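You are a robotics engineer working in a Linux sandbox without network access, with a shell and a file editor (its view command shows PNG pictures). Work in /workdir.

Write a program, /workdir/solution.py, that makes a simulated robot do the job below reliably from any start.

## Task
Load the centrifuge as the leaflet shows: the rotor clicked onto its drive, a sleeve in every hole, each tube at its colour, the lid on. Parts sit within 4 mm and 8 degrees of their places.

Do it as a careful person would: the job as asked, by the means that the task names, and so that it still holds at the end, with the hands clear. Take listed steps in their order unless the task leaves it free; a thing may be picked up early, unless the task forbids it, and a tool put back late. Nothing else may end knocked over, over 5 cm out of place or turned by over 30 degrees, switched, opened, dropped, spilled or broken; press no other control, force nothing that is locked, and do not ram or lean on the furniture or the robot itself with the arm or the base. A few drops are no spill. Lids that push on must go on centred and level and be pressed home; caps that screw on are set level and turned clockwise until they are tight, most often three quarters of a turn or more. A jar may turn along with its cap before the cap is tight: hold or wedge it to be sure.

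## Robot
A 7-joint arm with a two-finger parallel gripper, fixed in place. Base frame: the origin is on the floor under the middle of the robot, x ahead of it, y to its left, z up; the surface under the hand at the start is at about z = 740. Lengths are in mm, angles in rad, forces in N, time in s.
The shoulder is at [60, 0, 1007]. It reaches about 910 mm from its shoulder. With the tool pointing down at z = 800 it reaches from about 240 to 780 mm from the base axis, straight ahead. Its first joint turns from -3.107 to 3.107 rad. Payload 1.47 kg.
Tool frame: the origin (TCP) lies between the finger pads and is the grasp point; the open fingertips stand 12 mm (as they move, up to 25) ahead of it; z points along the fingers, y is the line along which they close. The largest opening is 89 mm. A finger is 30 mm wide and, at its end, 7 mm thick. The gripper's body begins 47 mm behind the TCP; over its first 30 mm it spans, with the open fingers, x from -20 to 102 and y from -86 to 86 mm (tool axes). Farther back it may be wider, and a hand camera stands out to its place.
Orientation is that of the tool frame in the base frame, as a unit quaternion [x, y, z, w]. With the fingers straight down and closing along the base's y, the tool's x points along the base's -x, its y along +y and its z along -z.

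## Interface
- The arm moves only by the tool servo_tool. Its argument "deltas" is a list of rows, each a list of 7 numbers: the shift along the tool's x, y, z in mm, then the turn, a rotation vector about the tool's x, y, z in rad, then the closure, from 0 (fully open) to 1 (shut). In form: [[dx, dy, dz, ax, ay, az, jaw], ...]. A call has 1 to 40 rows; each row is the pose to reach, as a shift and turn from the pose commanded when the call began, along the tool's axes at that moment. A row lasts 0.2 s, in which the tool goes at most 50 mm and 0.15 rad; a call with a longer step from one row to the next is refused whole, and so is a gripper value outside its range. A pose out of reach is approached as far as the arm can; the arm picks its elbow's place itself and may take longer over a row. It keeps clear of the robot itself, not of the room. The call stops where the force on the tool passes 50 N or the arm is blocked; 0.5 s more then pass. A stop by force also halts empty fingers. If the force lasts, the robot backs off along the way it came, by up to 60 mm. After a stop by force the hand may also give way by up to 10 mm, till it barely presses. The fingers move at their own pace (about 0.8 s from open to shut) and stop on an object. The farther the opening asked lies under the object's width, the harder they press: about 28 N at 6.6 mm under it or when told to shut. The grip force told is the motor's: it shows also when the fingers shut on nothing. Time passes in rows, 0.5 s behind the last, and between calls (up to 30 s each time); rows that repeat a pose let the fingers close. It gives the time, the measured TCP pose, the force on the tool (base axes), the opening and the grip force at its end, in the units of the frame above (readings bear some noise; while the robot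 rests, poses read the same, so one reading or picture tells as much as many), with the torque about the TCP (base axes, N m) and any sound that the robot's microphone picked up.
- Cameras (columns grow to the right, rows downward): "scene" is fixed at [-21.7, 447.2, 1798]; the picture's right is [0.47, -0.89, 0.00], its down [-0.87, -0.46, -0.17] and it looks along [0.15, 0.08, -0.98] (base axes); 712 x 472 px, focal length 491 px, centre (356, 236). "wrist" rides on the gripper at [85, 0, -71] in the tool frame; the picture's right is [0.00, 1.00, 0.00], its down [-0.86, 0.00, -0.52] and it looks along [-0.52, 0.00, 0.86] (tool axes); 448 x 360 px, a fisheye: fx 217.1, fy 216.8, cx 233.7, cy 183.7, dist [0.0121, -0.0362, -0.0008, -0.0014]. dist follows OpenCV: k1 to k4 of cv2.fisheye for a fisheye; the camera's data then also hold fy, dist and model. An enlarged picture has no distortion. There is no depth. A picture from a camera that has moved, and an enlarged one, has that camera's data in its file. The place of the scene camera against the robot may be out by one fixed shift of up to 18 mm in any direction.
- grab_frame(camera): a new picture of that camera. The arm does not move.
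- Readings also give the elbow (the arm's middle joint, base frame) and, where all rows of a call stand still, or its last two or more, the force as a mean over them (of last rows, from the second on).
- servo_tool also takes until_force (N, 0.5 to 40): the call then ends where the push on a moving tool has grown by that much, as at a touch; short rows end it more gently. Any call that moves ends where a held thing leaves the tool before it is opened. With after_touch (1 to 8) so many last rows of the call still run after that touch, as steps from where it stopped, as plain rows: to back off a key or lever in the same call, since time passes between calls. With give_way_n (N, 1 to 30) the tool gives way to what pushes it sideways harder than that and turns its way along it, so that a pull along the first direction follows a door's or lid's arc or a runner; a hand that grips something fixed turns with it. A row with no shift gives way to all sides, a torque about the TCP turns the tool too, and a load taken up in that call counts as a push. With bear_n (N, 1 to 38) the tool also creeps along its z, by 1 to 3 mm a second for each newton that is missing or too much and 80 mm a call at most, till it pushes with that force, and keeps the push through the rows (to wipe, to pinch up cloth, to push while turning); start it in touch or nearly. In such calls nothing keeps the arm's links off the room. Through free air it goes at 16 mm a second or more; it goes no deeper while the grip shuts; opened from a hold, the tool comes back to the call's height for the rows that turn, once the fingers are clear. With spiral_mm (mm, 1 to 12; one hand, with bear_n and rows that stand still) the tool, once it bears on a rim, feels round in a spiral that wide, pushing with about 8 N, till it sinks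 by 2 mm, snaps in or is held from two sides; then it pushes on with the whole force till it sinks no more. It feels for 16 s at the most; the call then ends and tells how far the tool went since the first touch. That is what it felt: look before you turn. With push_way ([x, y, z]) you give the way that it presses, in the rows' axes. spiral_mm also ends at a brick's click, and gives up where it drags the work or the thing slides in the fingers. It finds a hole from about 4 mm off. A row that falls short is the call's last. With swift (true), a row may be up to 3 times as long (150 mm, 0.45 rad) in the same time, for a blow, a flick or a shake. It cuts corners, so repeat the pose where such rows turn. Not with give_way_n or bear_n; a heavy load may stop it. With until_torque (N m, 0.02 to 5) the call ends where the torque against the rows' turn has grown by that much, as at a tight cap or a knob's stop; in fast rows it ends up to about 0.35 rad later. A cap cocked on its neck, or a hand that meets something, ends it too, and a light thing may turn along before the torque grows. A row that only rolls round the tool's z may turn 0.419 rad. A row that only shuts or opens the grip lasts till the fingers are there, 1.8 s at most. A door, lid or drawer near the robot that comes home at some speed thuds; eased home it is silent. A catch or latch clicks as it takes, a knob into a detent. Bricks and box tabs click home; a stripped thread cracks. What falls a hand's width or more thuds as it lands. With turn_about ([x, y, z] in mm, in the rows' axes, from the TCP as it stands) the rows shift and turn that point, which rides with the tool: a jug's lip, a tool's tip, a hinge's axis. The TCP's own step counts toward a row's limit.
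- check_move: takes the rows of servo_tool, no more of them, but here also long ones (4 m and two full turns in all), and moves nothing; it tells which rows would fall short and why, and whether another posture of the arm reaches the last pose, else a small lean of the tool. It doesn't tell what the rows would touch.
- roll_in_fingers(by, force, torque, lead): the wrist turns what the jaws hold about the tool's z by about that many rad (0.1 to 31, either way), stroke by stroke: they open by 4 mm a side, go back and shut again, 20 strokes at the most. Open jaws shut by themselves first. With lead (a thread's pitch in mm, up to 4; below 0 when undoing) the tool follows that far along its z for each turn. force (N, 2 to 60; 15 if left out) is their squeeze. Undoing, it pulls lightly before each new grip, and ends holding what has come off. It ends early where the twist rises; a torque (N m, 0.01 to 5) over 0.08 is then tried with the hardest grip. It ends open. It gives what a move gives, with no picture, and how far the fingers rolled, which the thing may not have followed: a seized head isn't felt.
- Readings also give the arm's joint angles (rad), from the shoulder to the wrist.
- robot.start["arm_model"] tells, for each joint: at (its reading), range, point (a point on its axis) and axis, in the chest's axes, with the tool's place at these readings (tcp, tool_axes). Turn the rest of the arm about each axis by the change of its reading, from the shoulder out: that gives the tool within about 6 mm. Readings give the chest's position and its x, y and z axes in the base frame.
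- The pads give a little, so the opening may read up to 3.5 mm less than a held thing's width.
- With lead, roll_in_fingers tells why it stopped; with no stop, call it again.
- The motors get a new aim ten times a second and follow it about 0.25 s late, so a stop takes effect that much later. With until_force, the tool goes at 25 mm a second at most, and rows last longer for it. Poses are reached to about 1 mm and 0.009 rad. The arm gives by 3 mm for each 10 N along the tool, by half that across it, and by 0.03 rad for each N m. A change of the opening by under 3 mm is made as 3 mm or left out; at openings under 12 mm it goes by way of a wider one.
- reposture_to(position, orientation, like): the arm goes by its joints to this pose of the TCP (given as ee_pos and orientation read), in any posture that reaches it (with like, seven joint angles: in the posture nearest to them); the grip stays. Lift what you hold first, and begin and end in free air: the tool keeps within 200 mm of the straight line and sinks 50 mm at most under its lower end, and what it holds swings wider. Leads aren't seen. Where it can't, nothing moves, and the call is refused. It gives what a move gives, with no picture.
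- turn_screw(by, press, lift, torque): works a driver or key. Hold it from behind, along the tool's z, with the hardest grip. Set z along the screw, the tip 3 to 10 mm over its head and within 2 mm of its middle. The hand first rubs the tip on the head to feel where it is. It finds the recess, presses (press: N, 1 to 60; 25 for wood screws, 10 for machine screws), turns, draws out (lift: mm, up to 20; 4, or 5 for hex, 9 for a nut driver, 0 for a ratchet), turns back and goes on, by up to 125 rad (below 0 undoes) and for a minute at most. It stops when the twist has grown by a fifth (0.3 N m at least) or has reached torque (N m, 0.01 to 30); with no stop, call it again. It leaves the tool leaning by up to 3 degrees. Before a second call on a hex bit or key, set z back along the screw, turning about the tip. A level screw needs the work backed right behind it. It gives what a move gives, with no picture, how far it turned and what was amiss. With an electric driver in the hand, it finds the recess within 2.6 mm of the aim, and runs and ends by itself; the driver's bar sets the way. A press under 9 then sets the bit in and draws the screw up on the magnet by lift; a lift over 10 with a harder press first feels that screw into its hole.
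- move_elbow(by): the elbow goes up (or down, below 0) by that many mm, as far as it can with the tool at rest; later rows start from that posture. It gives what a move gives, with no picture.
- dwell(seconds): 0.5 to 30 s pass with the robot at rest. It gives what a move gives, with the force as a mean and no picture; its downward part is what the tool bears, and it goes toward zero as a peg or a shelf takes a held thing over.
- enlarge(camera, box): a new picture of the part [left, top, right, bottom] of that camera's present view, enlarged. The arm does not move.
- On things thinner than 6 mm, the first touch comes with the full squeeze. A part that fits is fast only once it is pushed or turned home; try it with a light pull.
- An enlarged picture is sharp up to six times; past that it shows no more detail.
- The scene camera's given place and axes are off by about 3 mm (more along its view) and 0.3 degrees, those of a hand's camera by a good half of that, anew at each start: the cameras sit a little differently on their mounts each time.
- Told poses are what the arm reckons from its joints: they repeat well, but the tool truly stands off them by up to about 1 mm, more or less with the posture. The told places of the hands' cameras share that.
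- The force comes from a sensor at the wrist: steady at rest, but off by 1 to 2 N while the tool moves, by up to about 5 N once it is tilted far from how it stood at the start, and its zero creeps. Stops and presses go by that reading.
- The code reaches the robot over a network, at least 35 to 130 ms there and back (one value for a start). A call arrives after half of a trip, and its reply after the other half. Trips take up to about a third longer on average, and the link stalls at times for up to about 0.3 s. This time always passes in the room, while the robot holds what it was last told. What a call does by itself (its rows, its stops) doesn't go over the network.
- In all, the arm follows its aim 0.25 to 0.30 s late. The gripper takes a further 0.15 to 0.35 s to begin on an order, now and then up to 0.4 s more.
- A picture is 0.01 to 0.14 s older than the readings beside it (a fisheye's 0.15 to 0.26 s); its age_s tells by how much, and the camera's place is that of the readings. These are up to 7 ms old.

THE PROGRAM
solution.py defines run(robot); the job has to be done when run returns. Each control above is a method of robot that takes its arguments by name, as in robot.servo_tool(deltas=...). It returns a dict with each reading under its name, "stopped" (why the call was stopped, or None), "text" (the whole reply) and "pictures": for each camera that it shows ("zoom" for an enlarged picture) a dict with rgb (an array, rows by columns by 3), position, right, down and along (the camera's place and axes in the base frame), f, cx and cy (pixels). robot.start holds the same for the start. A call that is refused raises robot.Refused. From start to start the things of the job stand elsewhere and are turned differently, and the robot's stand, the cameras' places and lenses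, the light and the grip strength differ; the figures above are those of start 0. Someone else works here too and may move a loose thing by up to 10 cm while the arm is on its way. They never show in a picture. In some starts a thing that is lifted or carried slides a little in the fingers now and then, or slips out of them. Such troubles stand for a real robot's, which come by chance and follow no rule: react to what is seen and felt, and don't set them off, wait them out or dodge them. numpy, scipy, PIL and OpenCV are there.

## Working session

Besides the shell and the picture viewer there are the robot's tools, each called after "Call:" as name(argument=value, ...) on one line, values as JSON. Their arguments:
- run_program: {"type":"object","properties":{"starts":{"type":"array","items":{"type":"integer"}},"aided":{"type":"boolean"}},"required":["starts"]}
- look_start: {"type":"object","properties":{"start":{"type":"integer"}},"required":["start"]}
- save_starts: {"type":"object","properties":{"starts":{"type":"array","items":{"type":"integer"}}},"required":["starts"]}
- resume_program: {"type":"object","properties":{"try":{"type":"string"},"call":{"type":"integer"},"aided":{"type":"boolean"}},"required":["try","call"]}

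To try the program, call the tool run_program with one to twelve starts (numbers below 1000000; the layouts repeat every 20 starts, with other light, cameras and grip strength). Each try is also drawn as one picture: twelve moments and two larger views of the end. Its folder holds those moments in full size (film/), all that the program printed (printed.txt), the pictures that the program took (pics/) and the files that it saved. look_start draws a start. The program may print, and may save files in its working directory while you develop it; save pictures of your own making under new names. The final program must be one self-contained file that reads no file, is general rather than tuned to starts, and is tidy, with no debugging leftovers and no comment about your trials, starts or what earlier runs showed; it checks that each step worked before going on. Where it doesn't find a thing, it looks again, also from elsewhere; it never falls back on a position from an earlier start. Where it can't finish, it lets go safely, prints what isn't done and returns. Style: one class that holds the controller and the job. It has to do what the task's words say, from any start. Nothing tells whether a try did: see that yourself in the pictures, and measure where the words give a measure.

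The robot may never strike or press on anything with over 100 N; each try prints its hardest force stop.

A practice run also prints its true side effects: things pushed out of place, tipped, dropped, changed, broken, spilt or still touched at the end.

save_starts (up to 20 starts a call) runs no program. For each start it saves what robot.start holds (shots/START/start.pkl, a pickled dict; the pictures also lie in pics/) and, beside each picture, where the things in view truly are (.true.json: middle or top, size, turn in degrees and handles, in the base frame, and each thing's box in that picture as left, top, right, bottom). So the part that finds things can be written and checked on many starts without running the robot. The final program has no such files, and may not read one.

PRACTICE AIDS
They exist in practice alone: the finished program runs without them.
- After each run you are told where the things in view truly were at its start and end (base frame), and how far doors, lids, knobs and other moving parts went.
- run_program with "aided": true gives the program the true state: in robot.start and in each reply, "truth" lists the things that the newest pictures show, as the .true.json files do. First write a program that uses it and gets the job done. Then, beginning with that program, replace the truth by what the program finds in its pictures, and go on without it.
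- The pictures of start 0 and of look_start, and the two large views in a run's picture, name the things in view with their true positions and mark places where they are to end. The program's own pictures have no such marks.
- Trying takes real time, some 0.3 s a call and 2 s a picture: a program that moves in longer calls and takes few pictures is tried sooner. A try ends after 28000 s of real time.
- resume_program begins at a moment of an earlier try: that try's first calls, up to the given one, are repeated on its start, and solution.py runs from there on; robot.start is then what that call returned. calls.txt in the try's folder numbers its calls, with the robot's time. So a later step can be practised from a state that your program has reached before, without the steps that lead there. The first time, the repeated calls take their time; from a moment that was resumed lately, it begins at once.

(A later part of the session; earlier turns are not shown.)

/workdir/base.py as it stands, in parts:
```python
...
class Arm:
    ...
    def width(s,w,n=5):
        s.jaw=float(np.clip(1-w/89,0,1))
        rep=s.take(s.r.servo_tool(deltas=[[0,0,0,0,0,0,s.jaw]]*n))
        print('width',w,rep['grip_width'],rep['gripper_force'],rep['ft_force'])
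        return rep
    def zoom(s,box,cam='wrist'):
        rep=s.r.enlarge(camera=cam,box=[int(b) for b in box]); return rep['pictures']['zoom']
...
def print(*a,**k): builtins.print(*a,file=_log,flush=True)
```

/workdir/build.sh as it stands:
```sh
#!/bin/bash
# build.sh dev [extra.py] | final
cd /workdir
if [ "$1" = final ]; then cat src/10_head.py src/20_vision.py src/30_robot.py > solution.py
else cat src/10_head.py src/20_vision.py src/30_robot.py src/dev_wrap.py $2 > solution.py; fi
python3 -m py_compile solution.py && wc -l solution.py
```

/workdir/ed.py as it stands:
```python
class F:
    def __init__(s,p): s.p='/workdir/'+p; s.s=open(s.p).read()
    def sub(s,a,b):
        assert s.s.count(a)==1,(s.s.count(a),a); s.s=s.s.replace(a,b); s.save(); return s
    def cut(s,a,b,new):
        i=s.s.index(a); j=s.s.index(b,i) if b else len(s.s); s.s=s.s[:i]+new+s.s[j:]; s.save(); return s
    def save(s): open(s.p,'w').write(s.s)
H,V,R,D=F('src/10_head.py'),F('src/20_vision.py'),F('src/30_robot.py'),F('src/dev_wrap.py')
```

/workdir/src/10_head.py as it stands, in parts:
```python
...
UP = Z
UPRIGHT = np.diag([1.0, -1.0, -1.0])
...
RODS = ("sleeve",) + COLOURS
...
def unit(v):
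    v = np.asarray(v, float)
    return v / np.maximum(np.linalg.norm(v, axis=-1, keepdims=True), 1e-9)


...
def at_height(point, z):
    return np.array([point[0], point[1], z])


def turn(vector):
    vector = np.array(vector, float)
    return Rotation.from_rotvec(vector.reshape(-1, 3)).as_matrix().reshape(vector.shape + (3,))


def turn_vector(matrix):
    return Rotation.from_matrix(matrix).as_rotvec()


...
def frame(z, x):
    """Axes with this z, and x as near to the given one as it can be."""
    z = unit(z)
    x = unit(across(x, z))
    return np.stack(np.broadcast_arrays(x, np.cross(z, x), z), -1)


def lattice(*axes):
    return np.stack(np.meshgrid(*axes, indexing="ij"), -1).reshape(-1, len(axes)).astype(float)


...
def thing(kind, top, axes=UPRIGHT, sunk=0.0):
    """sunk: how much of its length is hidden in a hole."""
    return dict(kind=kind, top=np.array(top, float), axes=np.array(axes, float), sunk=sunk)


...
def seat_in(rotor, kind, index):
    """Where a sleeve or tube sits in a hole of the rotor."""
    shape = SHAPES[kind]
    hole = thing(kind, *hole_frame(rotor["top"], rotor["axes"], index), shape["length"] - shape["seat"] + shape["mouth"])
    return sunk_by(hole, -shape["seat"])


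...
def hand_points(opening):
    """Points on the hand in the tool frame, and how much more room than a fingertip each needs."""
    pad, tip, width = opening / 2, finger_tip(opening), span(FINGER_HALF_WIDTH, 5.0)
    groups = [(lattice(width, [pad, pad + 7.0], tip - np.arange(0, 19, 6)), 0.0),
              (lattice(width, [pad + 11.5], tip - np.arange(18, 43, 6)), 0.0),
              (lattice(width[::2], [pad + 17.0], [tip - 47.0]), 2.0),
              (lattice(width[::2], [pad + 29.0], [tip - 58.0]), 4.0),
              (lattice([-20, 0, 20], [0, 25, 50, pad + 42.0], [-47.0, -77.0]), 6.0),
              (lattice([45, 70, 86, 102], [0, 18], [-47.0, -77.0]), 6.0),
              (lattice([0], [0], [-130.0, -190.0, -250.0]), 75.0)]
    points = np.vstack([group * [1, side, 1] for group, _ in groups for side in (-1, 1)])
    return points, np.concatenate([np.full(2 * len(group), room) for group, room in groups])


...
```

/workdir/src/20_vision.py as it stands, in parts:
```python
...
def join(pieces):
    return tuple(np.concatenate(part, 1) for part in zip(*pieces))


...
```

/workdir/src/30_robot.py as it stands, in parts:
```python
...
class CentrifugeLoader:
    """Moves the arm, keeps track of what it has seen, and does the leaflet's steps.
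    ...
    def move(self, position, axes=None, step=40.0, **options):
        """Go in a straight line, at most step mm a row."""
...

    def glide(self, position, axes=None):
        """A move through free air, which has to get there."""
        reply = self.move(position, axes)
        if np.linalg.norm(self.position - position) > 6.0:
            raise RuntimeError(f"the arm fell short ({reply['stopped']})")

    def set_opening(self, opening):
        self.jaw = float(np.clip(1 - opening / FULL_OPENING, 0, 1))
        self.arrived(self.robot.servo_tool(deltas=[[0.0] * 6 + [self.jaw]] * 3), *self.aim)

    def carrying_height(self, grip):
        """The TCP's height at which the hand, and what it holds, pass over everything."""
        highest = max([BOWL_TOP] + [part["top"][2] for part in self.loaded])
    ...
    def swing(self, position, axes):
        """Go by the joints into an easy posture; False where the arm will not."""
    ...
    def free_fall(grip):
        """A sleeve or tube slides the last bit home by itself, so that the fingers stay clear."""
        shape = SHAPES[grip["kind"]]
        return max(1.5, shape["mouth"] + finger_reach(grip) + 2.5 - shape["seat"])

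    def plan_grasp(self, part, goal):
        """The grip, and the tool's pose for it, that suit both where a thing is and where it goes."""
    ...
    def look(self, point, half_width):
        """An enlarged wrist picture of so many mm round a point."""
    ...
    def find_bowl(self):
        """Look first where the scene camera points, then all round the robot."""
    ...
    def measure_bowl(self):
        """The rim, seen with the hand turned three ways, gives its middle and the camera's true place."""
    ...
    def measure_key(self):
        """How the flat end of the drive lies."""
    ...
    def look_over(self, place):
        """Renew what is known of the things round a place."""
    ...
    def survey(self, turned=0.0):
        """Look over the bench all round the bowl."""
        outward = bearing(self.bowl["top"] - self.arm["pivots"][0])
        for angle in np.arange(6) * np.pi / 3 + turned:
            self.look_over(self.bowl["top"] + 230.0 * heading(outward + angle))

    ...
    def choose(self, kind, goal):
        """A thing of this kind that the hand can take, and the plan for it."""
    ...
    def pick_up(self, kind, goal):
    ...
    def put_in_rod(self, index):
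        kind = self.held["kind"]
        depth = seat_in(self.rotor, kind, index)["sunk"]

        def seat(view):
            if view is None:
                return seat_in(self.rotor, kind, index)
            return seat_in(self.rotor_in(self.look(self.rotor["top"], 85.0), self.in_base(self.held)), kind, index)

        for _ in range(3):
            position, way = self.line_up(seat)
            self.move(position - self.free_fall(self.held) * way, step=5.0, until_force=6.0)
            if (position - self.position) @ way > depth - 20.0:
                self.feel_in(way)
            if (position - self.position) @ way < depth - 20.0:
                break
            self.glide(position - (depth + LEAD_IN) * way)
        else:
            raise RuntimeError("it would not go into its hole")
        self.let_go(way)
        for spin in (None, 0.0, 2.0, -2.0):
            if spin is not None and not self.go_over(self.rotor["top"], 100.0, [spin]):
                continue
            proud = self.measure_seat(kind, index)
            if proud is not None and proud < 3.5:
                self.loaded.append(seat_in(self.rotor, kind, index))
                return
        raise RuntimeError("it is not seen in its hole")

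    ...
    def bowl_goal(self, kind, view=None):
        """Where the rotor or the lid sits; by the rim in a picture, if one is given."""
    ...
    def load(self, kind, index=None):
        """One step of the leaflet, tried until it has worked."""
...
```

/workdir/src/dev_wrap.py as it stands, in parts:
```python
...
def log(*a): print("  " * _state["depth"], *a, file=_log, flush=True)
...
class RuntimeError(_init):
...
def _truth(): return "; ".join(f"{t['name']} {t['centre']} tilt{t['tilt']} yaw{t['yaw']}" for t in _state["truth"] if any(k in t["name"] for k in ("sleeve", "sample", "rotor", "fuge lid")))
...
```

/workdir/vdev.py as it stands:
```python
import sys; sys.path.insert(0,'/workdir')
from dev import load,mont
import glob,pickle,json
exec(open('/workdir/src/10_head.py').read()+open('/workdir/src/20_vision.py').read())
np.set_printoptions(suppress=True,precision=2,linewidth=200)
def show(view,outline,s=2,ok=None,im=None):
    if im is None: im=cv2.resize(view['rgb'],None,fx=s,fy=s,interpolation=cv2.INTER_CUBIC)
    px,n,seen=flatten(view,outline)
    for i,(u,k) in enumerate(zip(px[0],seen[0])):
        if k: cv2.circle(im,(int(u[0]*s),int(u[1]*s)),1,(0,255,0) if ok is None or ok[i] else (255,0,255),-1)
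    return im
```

View /workdir/runs/020_start120/film.png

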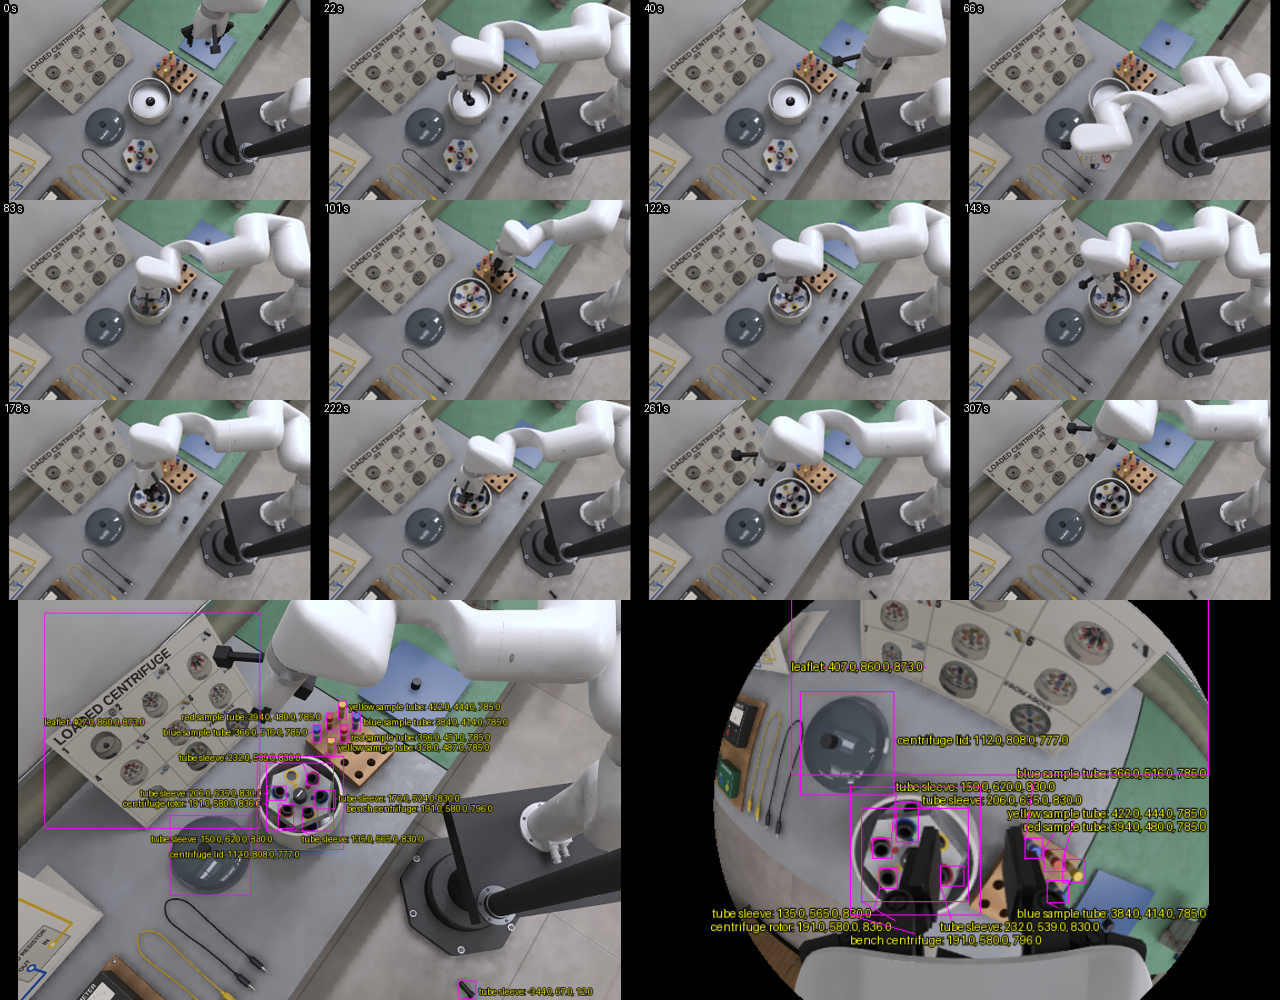

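```bash
cd /workdir && show(){ echo "== $1 $2"; sed -n "$(($2-${3:-10})),$(($2+${4:-1}))p" runs/020_start$1/log.txt | sed 's/  */ /g' | cut -c1-230; }; show 107 219 14; show 30 113 13; show 32 212 14 8; show 102 541 7 6; show 107 578 6 4
```

```text
== 107 219
 look_closely(<sleeve [481.6 387.6 803.9] ax[ 0 0 -100] s=1.00>)
 fit(pic117, <sleeve [477.6 383.6 802. ] ax[ 0 0 -100]>) -> <sleeve [477.7 383.5 802.1] ax[ 0 0 -100] s=0.59> [0.0s]
 fit(pic117, <sleeve [479.6 385.6 806. ] ax[ 0 0 -100]>) -> <sleeve [480.2 386.1 806. ] ax[ 0 0 -100] s=0.86> [0.0s]
 has_its_top(pic117, <sleeve [480.2 386.1 806. ] ax[ 0 0 -100] s=0.86>) -> True [0.0s]
 -> <sleeve [480.2 386.1 806. ] ax[ 0 0 -100] s=0.86>
 #118 servo t=171.5 p=[479.8, 386.1, 845.9] F=[0.3, 0.3, 0.0] w=39.5 
 #119 servo t=173.4 p=[480.1, 385.8, 821.7] F=[0.4, 0.5, 0.6] w=39.5 {'until_force': 5.0} stopped in row 3: the force on the tool changed by as much as was aske 
 #120 servo t=174.4 p=[479.8, 386.1, 858.2] F=[0.5, 0.3, 0.2] w=39.5 
 #121 servo t=176.2 p=[479.8, 386.1, 858.1] F=[0.4, 0.6, 0.1] w=88.9 
 look_over([481.6 387.6 803.9])
 #122 servo t=177.2 p=[479.5, 385.3, 918.3] F=[0.9, 0.3, -0.9] w=88.9 
 #123 repos t=178.7 p=[475.5, 368.2, 1100.5] F=[0.3, -0.2, 0.1] w=88.9 q[ 70 29 3 128 0 156 -54] dq0.03
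 find_standing(pic125, (sleeve, red, yellow, blue)) -> (<blue [528. 483.1 826. ] ax[ 0 0 -100] s=1.00>, <sleeve [481. 386.4 803.9] ax[ 0 0 -100] s=0.94>, <red [519.4 416.1 826. ] ax[ 0 0 -100] s=0.89>, <sleeve [234.8 378.1 803.8] 
 find_round(pic125, lid) -> None [0.1s]
 !!!!!! TROUBLE the fingers touched something on the way down
 pick_up(sleeve, <sleeve [321.6 465.1 858.9] ax[-11 -41 -91]>)
== 30 113
 look_closely(<sleeve [507. 314.6 804. ] ax[ 0 0 -100] s=1.00>)
 fit(pic62, <sleeve [504. 316.6 802. ] ax[ 0 0 -100]>) -> <sleeve [503.3 317.8 802.2] ax[ 0 0 -100] s=0.64> [0.0s]
 fit(pic62, <sleeve [506. 314.6 806. ] ax[ 0 0 -100]>) -> <sleeve [505.8 315.2 806. ] ax[ 0 0 -100] s=0.84> [0.0s]
 has_its_top(pic62, <sleeve [505.8 315.2 806. ] ax[ 0 0 -100] s=0.84>) -> True [0.0s]
 -> <sleeve [505.8 315.2 806. ] ax[ 0 0 -100] s=0.84>
 #63 servo t=92.4 p=[506.2, 316.2, 822.2] F=[-0.2, 0.2, 0.8] w=40.3 {'until_force': 5.0} stopped in row 4: the force on the tool changed by as much as was aske 
 #64 servo t=93.4 p=[504.9, 314.6, 858.4] F=[-0.1, 0.3, 0.3] w=40.3 
 #65 servo t=95.4 p=[505.0, 314.7, 857.7] F=[0.0, 0.4, 0.4] w=88.8 
 look_over([507. 314.6 804. ])
 #66 servo t=96.4 p=[504.9, 314.9, 911.1] F=[-0.4, 0.7, -0.1] w=88.8 
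 #67 repos t=98.3 p=[505.3, 334.6, 1099.6] F=[-0.2, 0.0, -0.2] w=88.8 q[ 66 30 -2 127 0 156 212] dq0.02
 find_standing(pic69, (sleeve, red, yellow, blue)) -> (<sleeve [535.9 279.4 804. ] ax[ 0 0 -100] s=1.00>, <sleeve [468.4 283.5 804. ] ax[ 0 0 -100] s=1.00>, <sleeve [505.6 314.9 804. ] ax[ 0 0 -100] s=1.00>, <sleeve [431.2 229.2 8
 find_round(pic69, lid) -> None [0.2s]
 !!!!!! TROUBLE the fingers touched something on the way down
 pick_up(sleeve, <sleeve [363.9 406. 858.9] ax[ 30 -30 -91]>)
== 32 212
 #124 servo t=170.4 p=[611.6, 265.9, 912.4] F=[0.1, 0.0, -0.3] w=25.2 
 #125 servo t=192.7 p=[625.1, 255.6, 870.9] F=[5.8, 3.8, 4.6] w=25.2 {'bear_n': 4.0} 
 #126 servo t=193.5 p=[625.0, 255.5, 870.9] F=[9.3, 4.7, 1.2] w=25.2 
 #127 servo t=196.0 p=[625.2, 255.6, 870.9] F=[-0.5, -0.1, 0.0] w=33.2 
 #128 servo t=197.4 p=[605.2, 263.0, 908.6] F=[-0.1, 0.1, -0.1] w=33.2 
 measure_seat(sleeve, 2)
 fit(pic130, <rotor [594. 274.7 857. ] ax[ 0 0 -100] yaw90.2>) -> <rotor [594.2 274.4 857.1] ax[ 0 0 -100] yaw90.2 s=0.99> [0.0s]
 fit(pic130, <sleeve [633.2 252. 858.9] ax[ 37 -21 -91]>) -> <sleeve [633. 252.3 859. ] ax[ 37 -21 -91] s=0.93> [0.0s]
 has_its_top(pic130, <sleeve [633. 252.3 859. ] ax[ 37 -21 -91] s=0.93>) -> True [0.0s]
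 -> 0.14
 load(sleeve, 3)
 pick_up(sleeve, <sleeve [594.2 229.8 858.9] ax[ 0 -42 -91]>)
 plan_grasp(<sleeve [451.7 216.8 803.9] ax[ 0 0 -100] s=1.00>, <sleeve [594.2 229.8 858.9] ax[ 0 -42 -91]>) -> (4.94, <sleeve [ 2.8 0. 11.6] ax[20 0 98]>, [451.8 217.2 815.9], z[ 5 19 -98]x-105) [0.0s]
 #131 servo t=199.5 p=[605.3, 263.0, 913.9] F=[-0.3, 0.0, 0.0] w=33.2 
 !!!!!! TROUBLE the arm fell short (None)
 pick_up(sleeve, <sleeve [594.2 229.8 858.9] ax[ 0 -42 -91]>)
 plan_grasp(<sleeve [435.8 118.1 803.9] ax[ 0 0 -100] s=1.00>, <sleeve [594.2 229.8 858.9] ax[ 0 -42 -91]>) -> (4.94, <sleeve [ 2.8 0. 11.6] ax[20 0 98]>, [435.4 118.2 815.8], z[-19 5 -98]x-15) [0.0s]
 #132 servo t=201.2 p=[605.4, 262.9, 913.9] F=[-0.4, 0.0, 0.0] w=40.5 
 #133 repos t=202.6 p=[435.5, 118.1, 919.0] F=[0.1, 0.6, 0.0] w=40.5 q[ 30 -6 -4 223 10 115 46] dq0.05
 #134 servo t=203.7 p=[435.0, 118.1, 855.5] F=[0.0, 0.0, 0.0] w=40.5 
 look_closely(<sleeve [435.8 118.1 803.9] ax[ 0 0 -100] s=1.00>)
 fit(pic136, <sleeve [435.8 118.1 802. ] ax[ 0 0 -100]>) -> <sleeve [435.8 118.2 801.8] ax[ 0 0 -100] s=0.99> [0.0s]
 fit(pic136, <sleeve [439.8 117.1 806. ] ax[ 0 0 -100]>) -> <sleeve [439.2 117.2 805.8] ax[ 0 0 -100] s=0.86> [0.0s]
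== 102 541
 look_closely(<lid [269.4 797.8 811.9] ax[ 0 0 -100] s=0.99>)
 fit(pic340, <lid [270.4 791.8 814. ] ax[ 0 0 -100] s=0.99>) -> <lid [268.8 791. 814. ] ax[ 0 0 -100] s=0.05> [0.0s]
 look_over([269.4 797.8 811.9])
 #341 servo t=487.8 p=[267.0, 793.7, 939.0] F=[-0.4, -1.0, 1.4] w=39.7 
 #342 repos t=489.1 p=[225.6, 672.6, 1070.3] F=[-0.6, -0.8, 1.5] w=39.7 q[135 45 -2 129 0 100 57] dq0.02
 find_standing(pic344, (sleeve, red, yellow, blue)) -> () [0.6s]
 find_round(pic344, lid) -> <lid [240.1 787.7 812.2] ax[ 0 0 -100] s=0.92> [0.1s]
 !!!!!! TROUBLE it is not where it was
 pick_up(lid, <lid [332.1 579.2 919. ] ax[ 0 0 -100]>)
 plan_grasp(<lid [240.1 787.7 812.2] ax[ 0 0 -100] s=0.92>, <lid [332.1 579.2 919. ] ax[ 0 0 -100]>) -> (4.08, <lid [-3.2 -0. 11.1] ax[-61 0 80]>, [238. 784.1 823. ], z[ 30 52 -80]x60) [0.2s]
 #345 servo t=492.5 p=[225.6, 672.4, 1069.3] F=[-0.5, -0.7, 1.5] w=39.7 
 #346 repos t=493.8 p=[237.7, 783.8, 939.2] F=[-0.6, -1.0, 0.9] w=39.7 q[138 85 0 112 -37 58 58] dq0.00
 #347 servo t=495.0 p=[237.7, 784.0, 862.7] F=[-0.2, -0.8, 1.3] w=39.7 
 look_closely(<lid [240.1 787.7 812.2] ax[ 0 0 -100] s=0.92>)
== 107 578
 #345 servo t=472.2 p=[527.7, 481.2, 1011.3] F=[-0.6, -1.2, -0.4] w=17.5 
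 put_in_rod(1)
 plan_placing(<blue [ 3.8 -0. 9.9] ax[42 0 91]>, <blue [324.1 474.3 879.3] ax[-11 -41 -91]>) -> (3.93, [324.9 480.1 892.1], z[ 32 -38 -87]x-171) [0.0s]
 reposture_to REFUSED it found no way there; nothing moved {'position': array([ 333., 512., 1011.]), 'like': array([ 127., 62., 0., 109., -44., 172., -197.]), 'orientation': array([ -5., 97., -20., 16.])}
 #346 repos t=474.3 p=[314.3, 362.5, 1011.0] F=[-0.8, -1.2, -0.2] w=17.5 q[ 87 -39 3 244 28 70 255] dq0.03
 reposture_to REFUSED it found no way there; nothing moved {'position': array([ 333., 512., 1011.]), 'like': array([ 127., 62., 0., 109., -44., 172., -197.]), 'orientation': array([ -5., 97., -20., 16.])}
 !!!!!! TROUBLE the arm found no way there
 put_in_rod(1)
 plan_placing(<blue [ 3.8 -0. 9.9] ax[42 0 91]>, <blue [324.1 474.3 879.3] ax[-11 -41 -91]>) -> (2.28, [325. 479.7 892.2], z[ 26 -18 -95]x-145) [0.0s]
 #347 repos t=480.8 p=[333.0, 512.1, 1011.4] F=[-0.5, 0.1, -0.5] w=17.5 q[ 117 43 6 137 -35 145 -245] dq0.06
 #348 servo t=481.8 p=[333.4, 512.0, 964.1] F=[-0.6, 0.3, 0.1] w=17.5 
```

```bash
cd /workdir && sed -n 192,200p runs/020_start32/log.txt | sed 's/  */ /g' | cut -c1-220; cat > tmp/exp.py <<'EOF'
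def DEV_MAIN(job):
    job.jaw=1.0
    way=unit([37,-21,-91.])
    p0,a0=job.position.copy(),job.axes.copy()
    side=unit(np.cross(way,UP)); up=np.cross(side,way)
    def sh(n,r): print(n,'%.1f'%((job.position-p0)@way),'lat',(job.position-p0)@side//0.1/10,(job.position-p0)@up//0.1/10,'turn %.1f'%np.degrees(np.linalg.norm(turn_vector(a0.T@job.axes))),r['ft_force'],(r['stopped'] or '')[:30])
    for off in (0*side,1.2*side,-1.2*side,1.2*up,-1.2*up):
        for name,opt in (('f6',dict(until_force=6.0)),('f12',dict(until_force=12.0)),('gw',dict(until_force=9.0,give_way_n=2.0))):
            job.swing(p0+off,a0)
            sh(name,job.move(p0+off+55*way,step=5.0,**opt))
            job.move(job.position-((job.position-p0)@way)*way)
        print()
EOF
./build.sh dev tmp/exp.py
```

```text
 fit(pic119, <sleeve [607.5 267.6 923.7] ax[ 36 -22 -91]>) -> <sleeve [607.1 267.2 923.9] ax[ 37 -21 -91] s=0.92> [0.0s]
 -> pic119
 HELD sleeve shift [-0.1 0.6 -0.2] turn [ 0.3 0.1 -0. ] pitch 9
 fit(pic121, <rotor [594. 274.7 857. ] ax[ 0 0 -100] yaw90.2>) -> <rotor [593.9 274.6 856.9] ax[ 0 0 -100] yaw90.2 s=0.99> [0.0s]
 #122 servo t=167.4 p=[602.5, 270.3, 933.6] F=[-0.3, -0.1, -0.4] w=25.2 
 #123 servo t=169.6 p=[611.6, 264.8, 908.9] F=[-0.2, 0.3, -0.2] w=25.2 {'until_force': 6.0} stopped in row 8: the force on the tool changed by as much as was aske 
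 #124 servo t=170.4 p=[611.6, 265.9, 912.4] F=[0.1, 0.0, -0.3] w=25.2 
 #125 servo t=192.7 p=[625.1, 255.6, 870.9] F=[5.8, 3.8, 4.6] w=25.2 {'bear_n': 4.0} 
 #126 servo t=193.5 p=[625.0, 255.5, 870.9] F=[9.3, 4.7, 1.2] w=25.2 
1248 solution.py
```

Call:
resume_program(try="runs/020_start32", call=122, aided=true)

```text
start 32: the program ran to its end; ended at 239 s after 46 calls; force stops 0; side effects: ce sleeve is still touched; picture: runs/021_start32/film.png
truly, at the start (base frame, mm): tube sleeve middle [453.0, 217.0, 771.0], turned 145.0 degrees; red sample tube middle [690.0, 84.0, 785.0], turned -87.0 degrees; tube sleeve middle [437.0, 119.0, 771.0], turned -42.0 degrees; yellow sample tube middle [640.0, 128.0, 785.0], turned -87.0 degrees; tube sleeve middle [490.0, 57.0, 771.0], turned -11.0 degrees; blue sample tube middle [645.0, 36.0, 785.0], turned -87.0 degrees; tube sleeve middle [592.0, 126.0, 775.0], turned -87.0 degrees; red sample tube middle [642.0, 82.0, 785.0], turned -87.0 degrees; tube sleeve middle [594.0, 80.0, 775.0], turned -87.0 degrees; yellow sample tube middle [693.0, 38.0, 785.0], turned -87.0 degrees; tube sleeve middle [597.0, 34.0, 775.0], turned -87.0 degrees; blue sample tube middle [688.0, 130.0, 785.0], turned -87.0 degrees; centrifuge lid middle [694.0, 490.0, 777.0], turned 91.0 degrees; centrifuge rotor middle [479.0, 486.0, 761.0], turned -95.0 degrees
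truly, at the end (base frame, mm): tube sleeve middle [453.0, 217.0, 771.0], turned 145.0 degrees; red sample tube middle [690.0, 84.0, 785.0], turned -87.0 degrees; tube sleeve middle [437.0, 119.0, 771.0], turned -42.0 degrees; yellow sample tube middle [639.0, 128.0, 785.0], turned -87.0 degrees; tube sleeve middle [490.0, 57.0, 771.0], turned -11.0 degrees; blue sample tube middle [644.0, 36.0, 785.0], turned -87.0 degrees; tube sleeve middle [619.0, 262.0, 897.0], turned -62.0 degrees; red sample tube middle [642.0, 82.0, 785.0], turned -87.0 degrees; tube sleeve middle [595.0, 333.0, 830.0], turned 74.0 degrees; yellow sample tube middle [692.0, 38.0, 785.0], turned -87.0 degrees; tube sleeve middle [645.0, 304.0, 830.0], turned -129.0 degrees; blue sample tube middle [687.0, 130.0, 785.0], turned -87.0 degrees; centrifuge lid middle [694.0, 490.0, 777.0], turned 91.0 degrees; centrifuge rotor middle [595.0, 275.0, 836.0], turned -90.0 degrees; bench centrifuge middle [595.0, 275.0, 796.0], turned -90.0 degrees; centrifuge tube rack middle [618.0, 81.0, 755.0], turned -87.0 degrees
f6 26.4 lat 0.0 -0.8 turn 0.1 [-1.0, 0.2, 0.3] stopped in row 8: the force on
f12 55.8 lat 0.4 -0.6 turn 0.4 [-3.5, 0.2, -0.1] 
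gw 55.8 lat 0.5 -0.4 turn 0.1 [-1.3, 0.8, -0.5] 

f6 55.6 lat 0.7 -0.3 turn 0.2 [0.6, 2.5, 0.5] 
f12 55.2 lat 0.9 -0.4 turn 0.1 [-0.1, 1.6, -0.4] 
gw 54.8 lat 0.8 -0.2 turn 0.2 [-0.1, 2.3, -0.1] 

f6 25.4 lat -1.0 0.4 turn 0.2 [-0.8, -0.7, 0.0] stopped in row 8: the force on
f12 26.5 lat -0.8 0.8 turn 0.4 [-0.1, 0.1, -0.1] stopped in row 9: the force on
gw 55.3 lat -0.3 -0.6 turn 0.3 [-1.7, -1.4, 0.5] 

f6 55.3 lat 0.2 -0.1 turn 0.3 [-3.4, 0.2, -0.4] 
f12 55.2 lat 0.3 0.6 turn 0.1 [-1.5, 0.6, -0.5] 
gw 55.3 lat 0.2 0.7 turn 0.2 [-2.4, 0.5, 0.3] 

f6 24.0 lat 0.3 -0.8 turn 0.2 [0.1, -0.2, 0.0] stopped in row 7: the force on
f12 55.0 lat -0.1 -0.3 turn 0.3 [1.0, -1.4, 1.5] 
gw 55.3 lat -0.1 -1.2 turn 0.2 [-0.1, -0.2, -0.3]
```

```bash
cd /workdir && grep -B5 "look_closely(<sleeve \[481.6" runs/020_start107/log.txt | head -6 | sed 's/  */ /g' | cut -c1-260;  grep -B5 "look_closely(<sleeve \[507. " runs/020_start30/log.txt | head -6 | sed 's/  */ /g' | cut -c1-260; python3 rec.py 020_start107 117 020_start30 62; grep -n "119\b" runs/020_start107/calls.txt | head -3 | cut -c1-400
```

```text
 pick_up(sleeve, <sleeve [321.6 465.1 858.9] ax[-11 -41 -91]>)
 plan_grasp(<sleeve [481.6 387.6 803.9] ax[ 0 0 -100] s=1.00>, <sleeve [321.6 465.1 858.9] ax[-11 -41 -91]>) -> (4.94, <sleeve [ 2.8 0. 11.6] ax[20 0 98]>, [481.3 387.3 815.9], z[-14 -14 -98]x45) [0.0s]
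 #113 servo t=167.3 p=[333.6, 509.0, 956.9] F=[-0.1, 0.0, -0.1] w=39.5 
 #114 repos t=168.5 p=[481.7, 386.9, 919.3] F=[1.0, 0.2, 0.5] w=39.5 q[ 73 56 2 139 -2 140 -3] dq0.02
 #115 servo t=169.5 p=[481.9, 387.9, 856.9] F=[0.4, 0.4, 0.0] w=39.5 
 look_closely(<sleeve [481.6 387.6 803.9] ax[ 0 0 -100] s=1.00>)
 pick_up(sleeve, <sleeve [363.9 406. 858.9] ax[ 30 -30 -91]>)
 plan_grasp(<sleeve [507. 314.6 804. ] ax[ 0 0 -100] s=1.00>, <sleeve [363.9 406. 858.9] ax[ 30 -30 -91]>) -> (4.94, <sleeve [ 2.8 0. 11.6] ax[20 0 98]>, [506.7 314.9 815.9], z[-14 14 -98]x-45) [0.1s]
 #58 servo t=85.5 p=[316.1, 412.4, 966.8] F=[0.0, 0.0, 0.1] w=40.1 
 #59 repos t=87.8 p=[506.9, 314.7, 912.4] F=[-0.3, 0.3, 0.2] w=40.1 q[ 55 34 -2 177 22 109 122] dq0.02
 #60 servo t=88.9 p=[506.6, 315.0, 855.8] F=[-0.1, 0.5, 0.3] w=40.3 
 look_closely(<sleeve [507. 314.6 804. ] ax[ 0 0 -100] s=1.00>)
119:119 173.4 s servo_tool
```

View /workdir/tmp/m0.png

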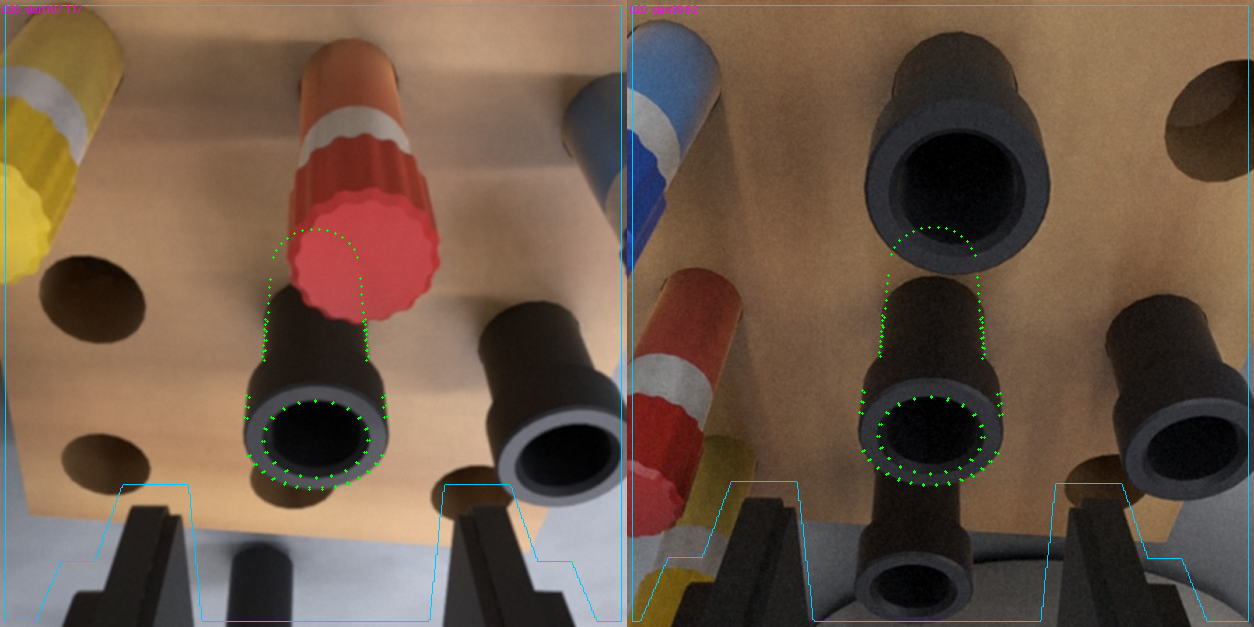

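```bash
cd /workdir && cat > tmp/exp.py <<'EOF'
def DEV_MAIN(job):
    job.jaw=1-40/89
    p0,a0=job.position.copy(),job.axes.copy()
    for z in (826,824,822,820,818,816):
        r=job.move(at_height(p0,z),step=6.0,until_force=8.0)
        r2=job.robot.dwell(seconds=0.5)
        print(z,r['ee_pos'],r['ft_force'],r2['ft_force'],r2['wrist_torque'],r['grip_width'],(r['stopped'] or '')[:30])
    job.look(job.position+30*job.axes[:,2],70)
    for k in range(4):
        job.glide(p0,a0)
        r=job.move(at_height(p0,818),step=12.0,until_force=5.0)
        print(r['ee_pos'],r['ft_force'],(r['stopped'] or '')[:30])
EOF
./build.sh dev tmp/exp.py
```

```text
1248 solution.py
```

Call:
resume_program(try="runs/020_start107", call=118, aided=true)

```text
start 107: the program ran to its end; ended at 196 s after 23 calls; force stops 0; side effects: ce sleeve is still touched; picture: runs/022_start107/film.png
truly, at the start (base frame, mm): tube sleeve middle [233.0, 378.0, 771.0], turned -105.0 degrees; red sample tube middle [556.0, 447.0, 785.0], turned -52.0 degrees; tube sleeve middle [385.0, 317.0, 771.0], turned -16.0 degrees; yellow sample tube middle [489.0, 453.0, 785.0], turned -52.0 degrees; tube sleeve middle [298.0, 297.0, 771.0], turned 37.0 degrees; blue sample tube middle [546.0, 381.0, 785.0], turned -52.0 degrees; tube sleeve middle [452.0, 423.0, 775.0], turned -52.0 degrees; red sample tube middle [518.0, 417.0, 785.0], turned -52.0 degrees; tube sleeve middle [480.0, 387.0, 775.0], turned -52.0 degrees; yellow sample tube middle [584.0, 411.0, 785.0], turned -52.0 degrees; tube sleeve middle [509.0, 351.0, 775.0], turned -52.0 degrees; blue sample tube middle [527.0, 483.0, 785.0], turned -52.0 degrees; centrifuge lid middle [235.0, 726.0, 777.0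], turned -50.0 degrees; centrifuge rotor middle [79.0, 578.0, 761.0], turned -42.0 degrees; tin lid middle [636.0, 156.0, 757.0], turned -45.0 degrees
truly, at the end (base frame, mm): tube sleeve middle [233.0, 378.0, 771.0], turned -105.0 degrees; red sample tube middle [556.0, 447.0, 785.0], turned -52.0 degrees; tube sleeve middle [385.0, 317.0, 771.0], turned -16.0 degrees; yellow sample tube middle [489.0, 453.0, 785.0], turned -52.0 degrees; tube sleeve middle [298.0, 297.0, 771.0], turned 37.0 degrees; blue sample tube middle [547.0, 381.0, 785.0], turned -52.0 degrees; tube sleeve middle [373.0, 468.0, 830.0], turned -56.0 degrees; red sample tube middle [518.0, 417.0, 785.0], turned -52.0 degrees; tube sleeve middle [480.0, 387.0, 775.0], turned -52.0 degrees; yellow sample tube middle [584.0, 411.0, 785.0], turned -52.0 degrees; tube sleeve middle [509.0, 351.0, 775.0], turned -52.0 degrees; blue sample tube middle [527.0, 483.0, 785.0], turned -52.0 degrees; centrifuge lid middle [235.0, 726.0, 777.0], turned -50.0 degrees; centrifuge rotor middle [332.0, 509.0, 836.0], turned -45.0 degrees; centrifuge tube rack middle [499.0, 402.0, 755.0], turned -52.0 degrees; bench centrifuge middle [332.0, 509.0, 796.0], turned -45.0 degrees
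826 [479.9, 386.1, 826.0] [0.3, 0.5, 0.1] [0.3, 0.3, 0.0] [-0.08, 0.03, 0.02] 39.5 
824 [480.0, 386.0, 824.1] [0.3, 0.5, 0.1] [0.5, 0.6, -0.1] [-0.1, 0.07, 0.02] 39.5 
822 [480.0, 385.9, 822.1] [0.4, 0.5, -0.1] [0.5, 0.4, 0.0] [-0.08, 0.06, 0.02] 39.5 
820 [480.3, 386.7, 821.7] [0.0, 0.8, 2.7] [0.0, 0.8, 2.7] [-0.16, -0.02, 0.02] 39.5 
818 [480.6, 387.1, 821.5] [-0.6, 0.8, 6.0] [-0.3, 0.7, 5.9] [-0.16, -0.09, 0.01] 39.5 
816 [480.3, 387.5, 821.5] [-1.2, 0.4, 7.6] [-1.1, 0.5, 7.5] [-0.24, -0.12, -0.02] 39.9 
[480.0, 385.8, 821.9] [0.1, 0.8, 0.8] stopped in row 3: the force on
[479.6, 386.4, 821.9] [0.2, 0.4, 0.6] stopped in row 3: the force on
[479.5, 385.7, 822.1] [0.2, 0.5, 0.8] stopped in row 3: the force on
[479.7, 386.9, 821.6] [0.2, 0.2, 0.8] stopped in row 3: the force on
```

```bash
cd /workdir && ls runs/022_start107/pics | tail -4; python3 - <<'EOF'
import glob,cv2
f=sorted(glob.glob('/workdir/runs/022_start107/pics/*zoom.png'))[-1]
im=cv2.imread(f); cv2.imwrite('/workdir/tmp/m0.png',cv2.resize(((im/255.)**0.7*255).astype('uint8'),None,fx=2,fy=2,interpolation=cv2.INTER_CUBIC))
EOF
```

```text
145_wrist.json
145_wrist.png
161_zoom.json
161_zoom.png
```

View /workdir/tmp/m0.png

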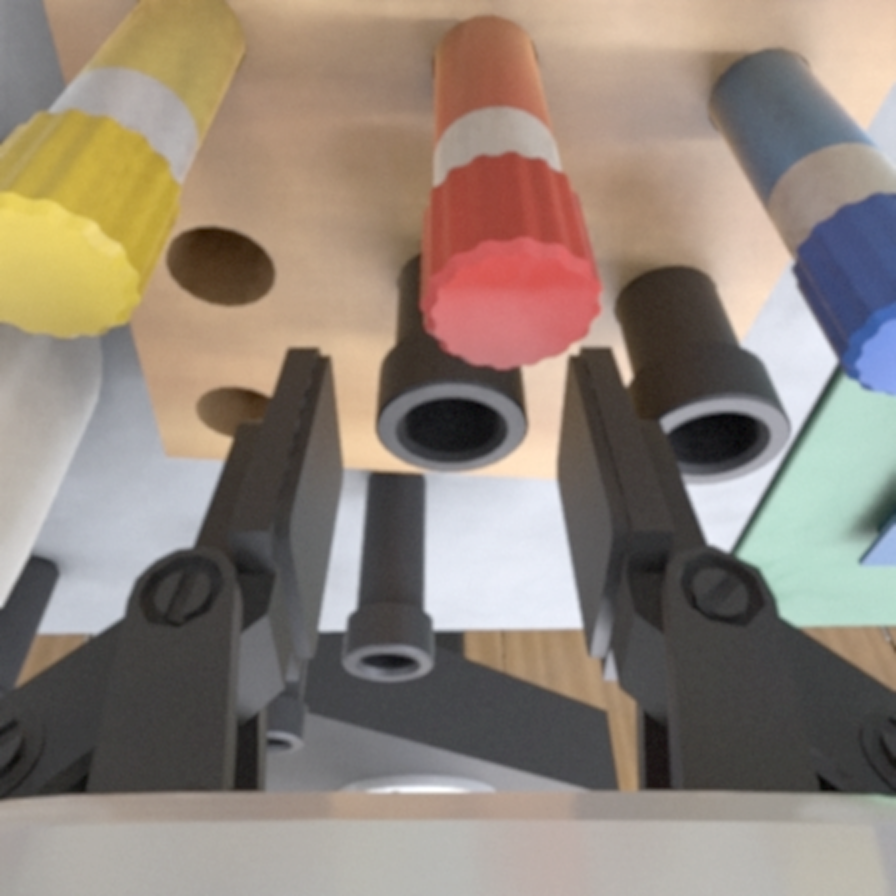

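```bash
cd /workdir && python3 - <<'EOF'
exec(open('/workdir/vdev.py').read())
p=load('runs/022_start107/pics/161_zoom.png')
# tool axes: from reading
pos=np.array([480.3,387.5,821.5])
y=np.array(p['right']); print(y, p['position'], p['along'])
a=np.array(p['along']); 
import re
z=unit([-0.14,-0.14,-0.98]); ax=frame(z,[0.7,0.7,0])
print((np.array(p['position'])-pos)@ax)
c=np.array([85,0,-71.])+[-0.8,-0.7,-1.6]
for name,(u,v) in dict(ribR=(657,422),ribL=(237,424),tipR_out=(612,349),tipR_in=(578,349),tipL_out=(287,349),rib_topR=(697,540),knuckleR=(775,600),knuckleL=(130,600)).items():
    r=(a+np.array(p['right'])*(u/2-p['cx'])/p['f']+np.array(p['down'])*(v/2-p['cy'])/p['f'])@ax
    print(name,[ (c+r*(x-c[0])/r[0]).round(1) for x in (15,11,8,5)])
EOF
```

```text
[ 0.71 -0.71  0.01] [549.  456.1 875.1] [-0.47 -0.48 -0.74]
[ 84.55   0.07 -71.76]
ribR [array([15. , 30.6,  4. ]), array([11. , 32.4,  8.5]), array([ 8. , 33.8, 11.8]), array([ 5. , 35.2, 15.1])]
ribL [array([ 15. , -30.2,   4.1]), array([ 11. , -31.9,   8.5]), array([  8. , -33.2,  11.9]), array([  5. , -34.5,  15.2])]
tipR_out [array([15. , 27.9, 21.9]), array([11. , 29.6, 27.4]), array([ 8. , 30.8, 31.5]), array([ 5. , 32. , 35.6])]
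tipR_in [array([15. , 22.2, 22. ]), array([11. , 23.5, 27.5]), array([ 8. , 24.5, 31.6]), array([ 5. , 25.5, 35.7])]
tipL_out [array([ 15. , -26.4,  22.4]), array([ 11. , -27.9,  27.9]), array([  8., -29.,  32.]), array([  5. , -30.1,  36.1])]
rib_topR [array([ 15. ,  29.9, -16.7]), array([ 11. ,  31.6, -13.4]), array([  8.,  33., -11.]), array([ 5. , 34.3, -8.6])]
knuckleR [array([ 15. ,  35.9, -24.7]), array([ 11. ,  38. , -21.9]), array([  8. ,  39.6, -19.9]), array([  5. ,  41.2, -17.8])]
knuckleL [array([ 15. , -34.9, -24.1]), array([ 11. , -36.9, -21.3]), array([  8. , -38.4, -19.2]), array([  5. , -39.9, -17.1])]
```

```bash
cd /workdir && cat > tmp/e.py <<'EOF'
from ed import *
H.sub('''    groups = [(lattice(width, [pad, pad + 7.0], tip - np.arange(0, 19, 6)), 0.0),
              (lattice(width, [pad + 11.5], tip - np.arange(18, 43, 6)), 0.0),
              (lattice(width[::2], [pad + 17.0], [tip - 47.0]), 2.0),
''','''    groups = [(lattice(width, [pad, pad + 7.0], tip - np.arange(0, 19, 6)), 0.0),
              (lattice(width[::2], [pad + 7.0], tip - np.arange(24, 43, 6)), 0.0),
              (lattice([-6.0, 0.0, 6.0], [pad + 15.0], tip - np.arange(7, 38, 6)), 0.0),
              (lattice([-10.0, 0.0, 10.0], [pad + 20.0], [tip - 43.0]), 1.0),
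''')
R.cut('    def glide(self, position','    def set_opening','''    def glide(self, position, axes=None):
        """A move through free air, which has to get there."""
        axes = self.aim[1] if axes is None else axes
        for _ in range(2):
            reply = self.move(position, axes)
            if np.linalg.norm(self.position - position) < 2.5 or reply["stopped"]:
                break
            self.aim = (self.position, self.axes)
        if np.linalg.norm(self.position - position) > 6.0:
            raise RuntimeError("the arm fell short")

''')
R.sub('''            self.move(position - self.free_fall(self.held) * way, step=5.0, until_force=6.0)
''','''            self.move(position - self.free_fall(self.held) * way, step=5.0, until_force=9.0, give_way_n=2.0)
''')
EOF
python3 tmp/e.py; ls shots/0 shots/0/pics; cat > plan_test.py <<'EOF'
import pickle,json,glob,sys,types
exec(''.join(open(f'/workdir/src/{f}').read() for f in ('10_head.py','20_vision.py','30_robot.py')))
np.set_printoptions(suppress=True,precision=1,linewidth=200)
def job_for(n):
    st=pickle.load(open(f'/workdir/shots/{n}/start.pkl','rb'))
    job=CentrifugeLoader(types.SimpleNamespace(start=st))
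    T={}
    for f in glob.glob(f'/workdir/shots/{n}/**/*.true.json',recursive=True):
        d=json.load(open(f)); d=d['things'] if isinstance(d,dict) else d
        for t in d: T[(t['name'],tuple(np.round(np.array(t['centre'])/5)))]=t
    T=list(T.values())
    for t in T:
        c=np.array([*t['centre'][:2],t.get('foot_top_z',[0,0])[1]]); nm=t['name']
        if nm=='bench centrifuge': job.bowl=thing('bowl',c); job.key=thing('key',c,turn(Z*np.radians(t['yaw']))@UPRIGHT)
        elif nm=='tube sleeve': job.loose.append(dict(thing('sleeve',c,sunk=26*(c[2]>804)),support=1))
        elif 'sample' in nm: job.loose.append(dict(thing(nm.split()[0],c,sunk=26),support=1))
        elif nm=='centrifuge lid': job.loose.append(dict(thing('lid',c),support=1))
        elif nm=='centrifuge rotor': job.loose.append(dict(thing('rotor',c,turn(Z*np.radians(t['yaw']))@UPRIGHT),support=1))
    job.survey=lambda *a:None
    return job,T
if __name__=='__main__':
  for n in range(20):
    job,T=job_for(n)
    if job.bowl is None: print(n,'no bowl'); continue
    job.loose=[p for p in job.loose if p['kind']!='rotor']
    job.rotor=dict(job.bowl_goal('rotor'),colours=['red','blue','yellow']*2); s=''
    for kind in RODS:
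        for i,c in enumerate(job.rotor['colours']):
            if kind in ('sleeve',c):
                goal=seat_in(job.rotor,kind,i)
                try: part,grip,pos,ax=job.choose(kind,goal)[:4]
                except LookupError: s+=' --'; job.loaded.append(goal); continue
                m=job.plan_grasp(part,goal)[0]
                job.loose=[p for p in job.loose if p is not part]; job.loaded.append(goal)
                s+=f' {m:.1f}/{np.degrees(np.arcsin(grip["axes"][0,2])):.0f}'
    print(n,s,flush=True)
EOF
python3 plan_test.py
```

```text
shots/0:
pics
start.pkl

shots/0/pics:
000_scene.json
000_scene.png
000_scene.true.json
000_wrist.json
000_wrist.png
000_wrist.true.json
0 no bowl
1 no bowl
2 no bowl
3 no bowl
4 no bowl
5 no bowl
6  4.9/11 4.8/0 4.8/0 4.8/0 4.8/0 3.8/0 7.0/11 7.0/11 6.3/11 6.3/11 5.3/11 5.3/11
7  4.9/11 4.8/-37 4.8/0 4.8/0 4.8/0 3.8/0 7.0/11 7.0/11 6.3/11 6.3/11 3.9/11 5.3/11
8  4.9/11 4.8/0 4.8/0 4.8/0 4.8/0 4.9/-25 6.4/11 7.0/11 4.3/11 6.9/25 5.3/11 5.3/11
9  4.9/25 3.8/37 3.6/-11 4.8/0 3.8/0 3.8/0 7.0/11 7.0/11 5.3/11 6.3/11 5.3/11 5.2/11
10  4.9/11 4.8/0 4.8/0 4.8/0 4.8/0 3.8/0 7.0/11 7.0/11 6.3/11 6.3/11 5.3/11 5.3/11
11  4.9/11 4.8/0 4.8/0 4.8/0 4.8/0 3.8/0 7.0/11 7.0/11 6.3/11 5.8/11 5.3/11 5.3/11
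12 no bowl
13  4.9/11 4.8/0 3.9/-11 4.8/0 4.8/0 3.8/0 7.0/11 7.0/11 6.3/11 6.3/11 5.3/11 5.3/11
14  4.9/11 4.3/37 4.8/0 4.8/0 4.8/0 3.8/0 7.0/11 7.0/11 6.3/11 6.3/11 4.7/25 5.3/11
15 no bowl
16  4.9/11 4.8/0 4.8/0 4.8/0 4.8/0 3.8/0 7.0/11 7.0/11 6.3/11 6.3/11 5.3/11 5.3/11
17 no bowl
18 no bowl
19 no bowl
```

```bash
cd /workdir; cat > tmp/exp.py <<'EOF'
def DEV_MAIN(job):
    job.find_bowl(); job.measure_bowl(); job.measure_key(); job.survey(); job.load("rotor")
    for i,kind in enumerate(("sleeve","red","sleeve","yellow","sleeve","blue","sleeve","red")):
        try:
            job.pick_up(kind, seat_in(job.rotor, kind, 0))
            job.held=None; job.set_opening(40.0); job.robot.dwell(seconds=3.0)
            job.look_over(job.origin["top"]); log("TRUTH", kind, job.origin["top"], _truth())
        except Exception as e: print(kind, e)
    job.survey(); job.robot.grab_frame(camera="scene")
EOF
./build.sh dev tmp/exp.py
```

```text
1251 solution.py
```

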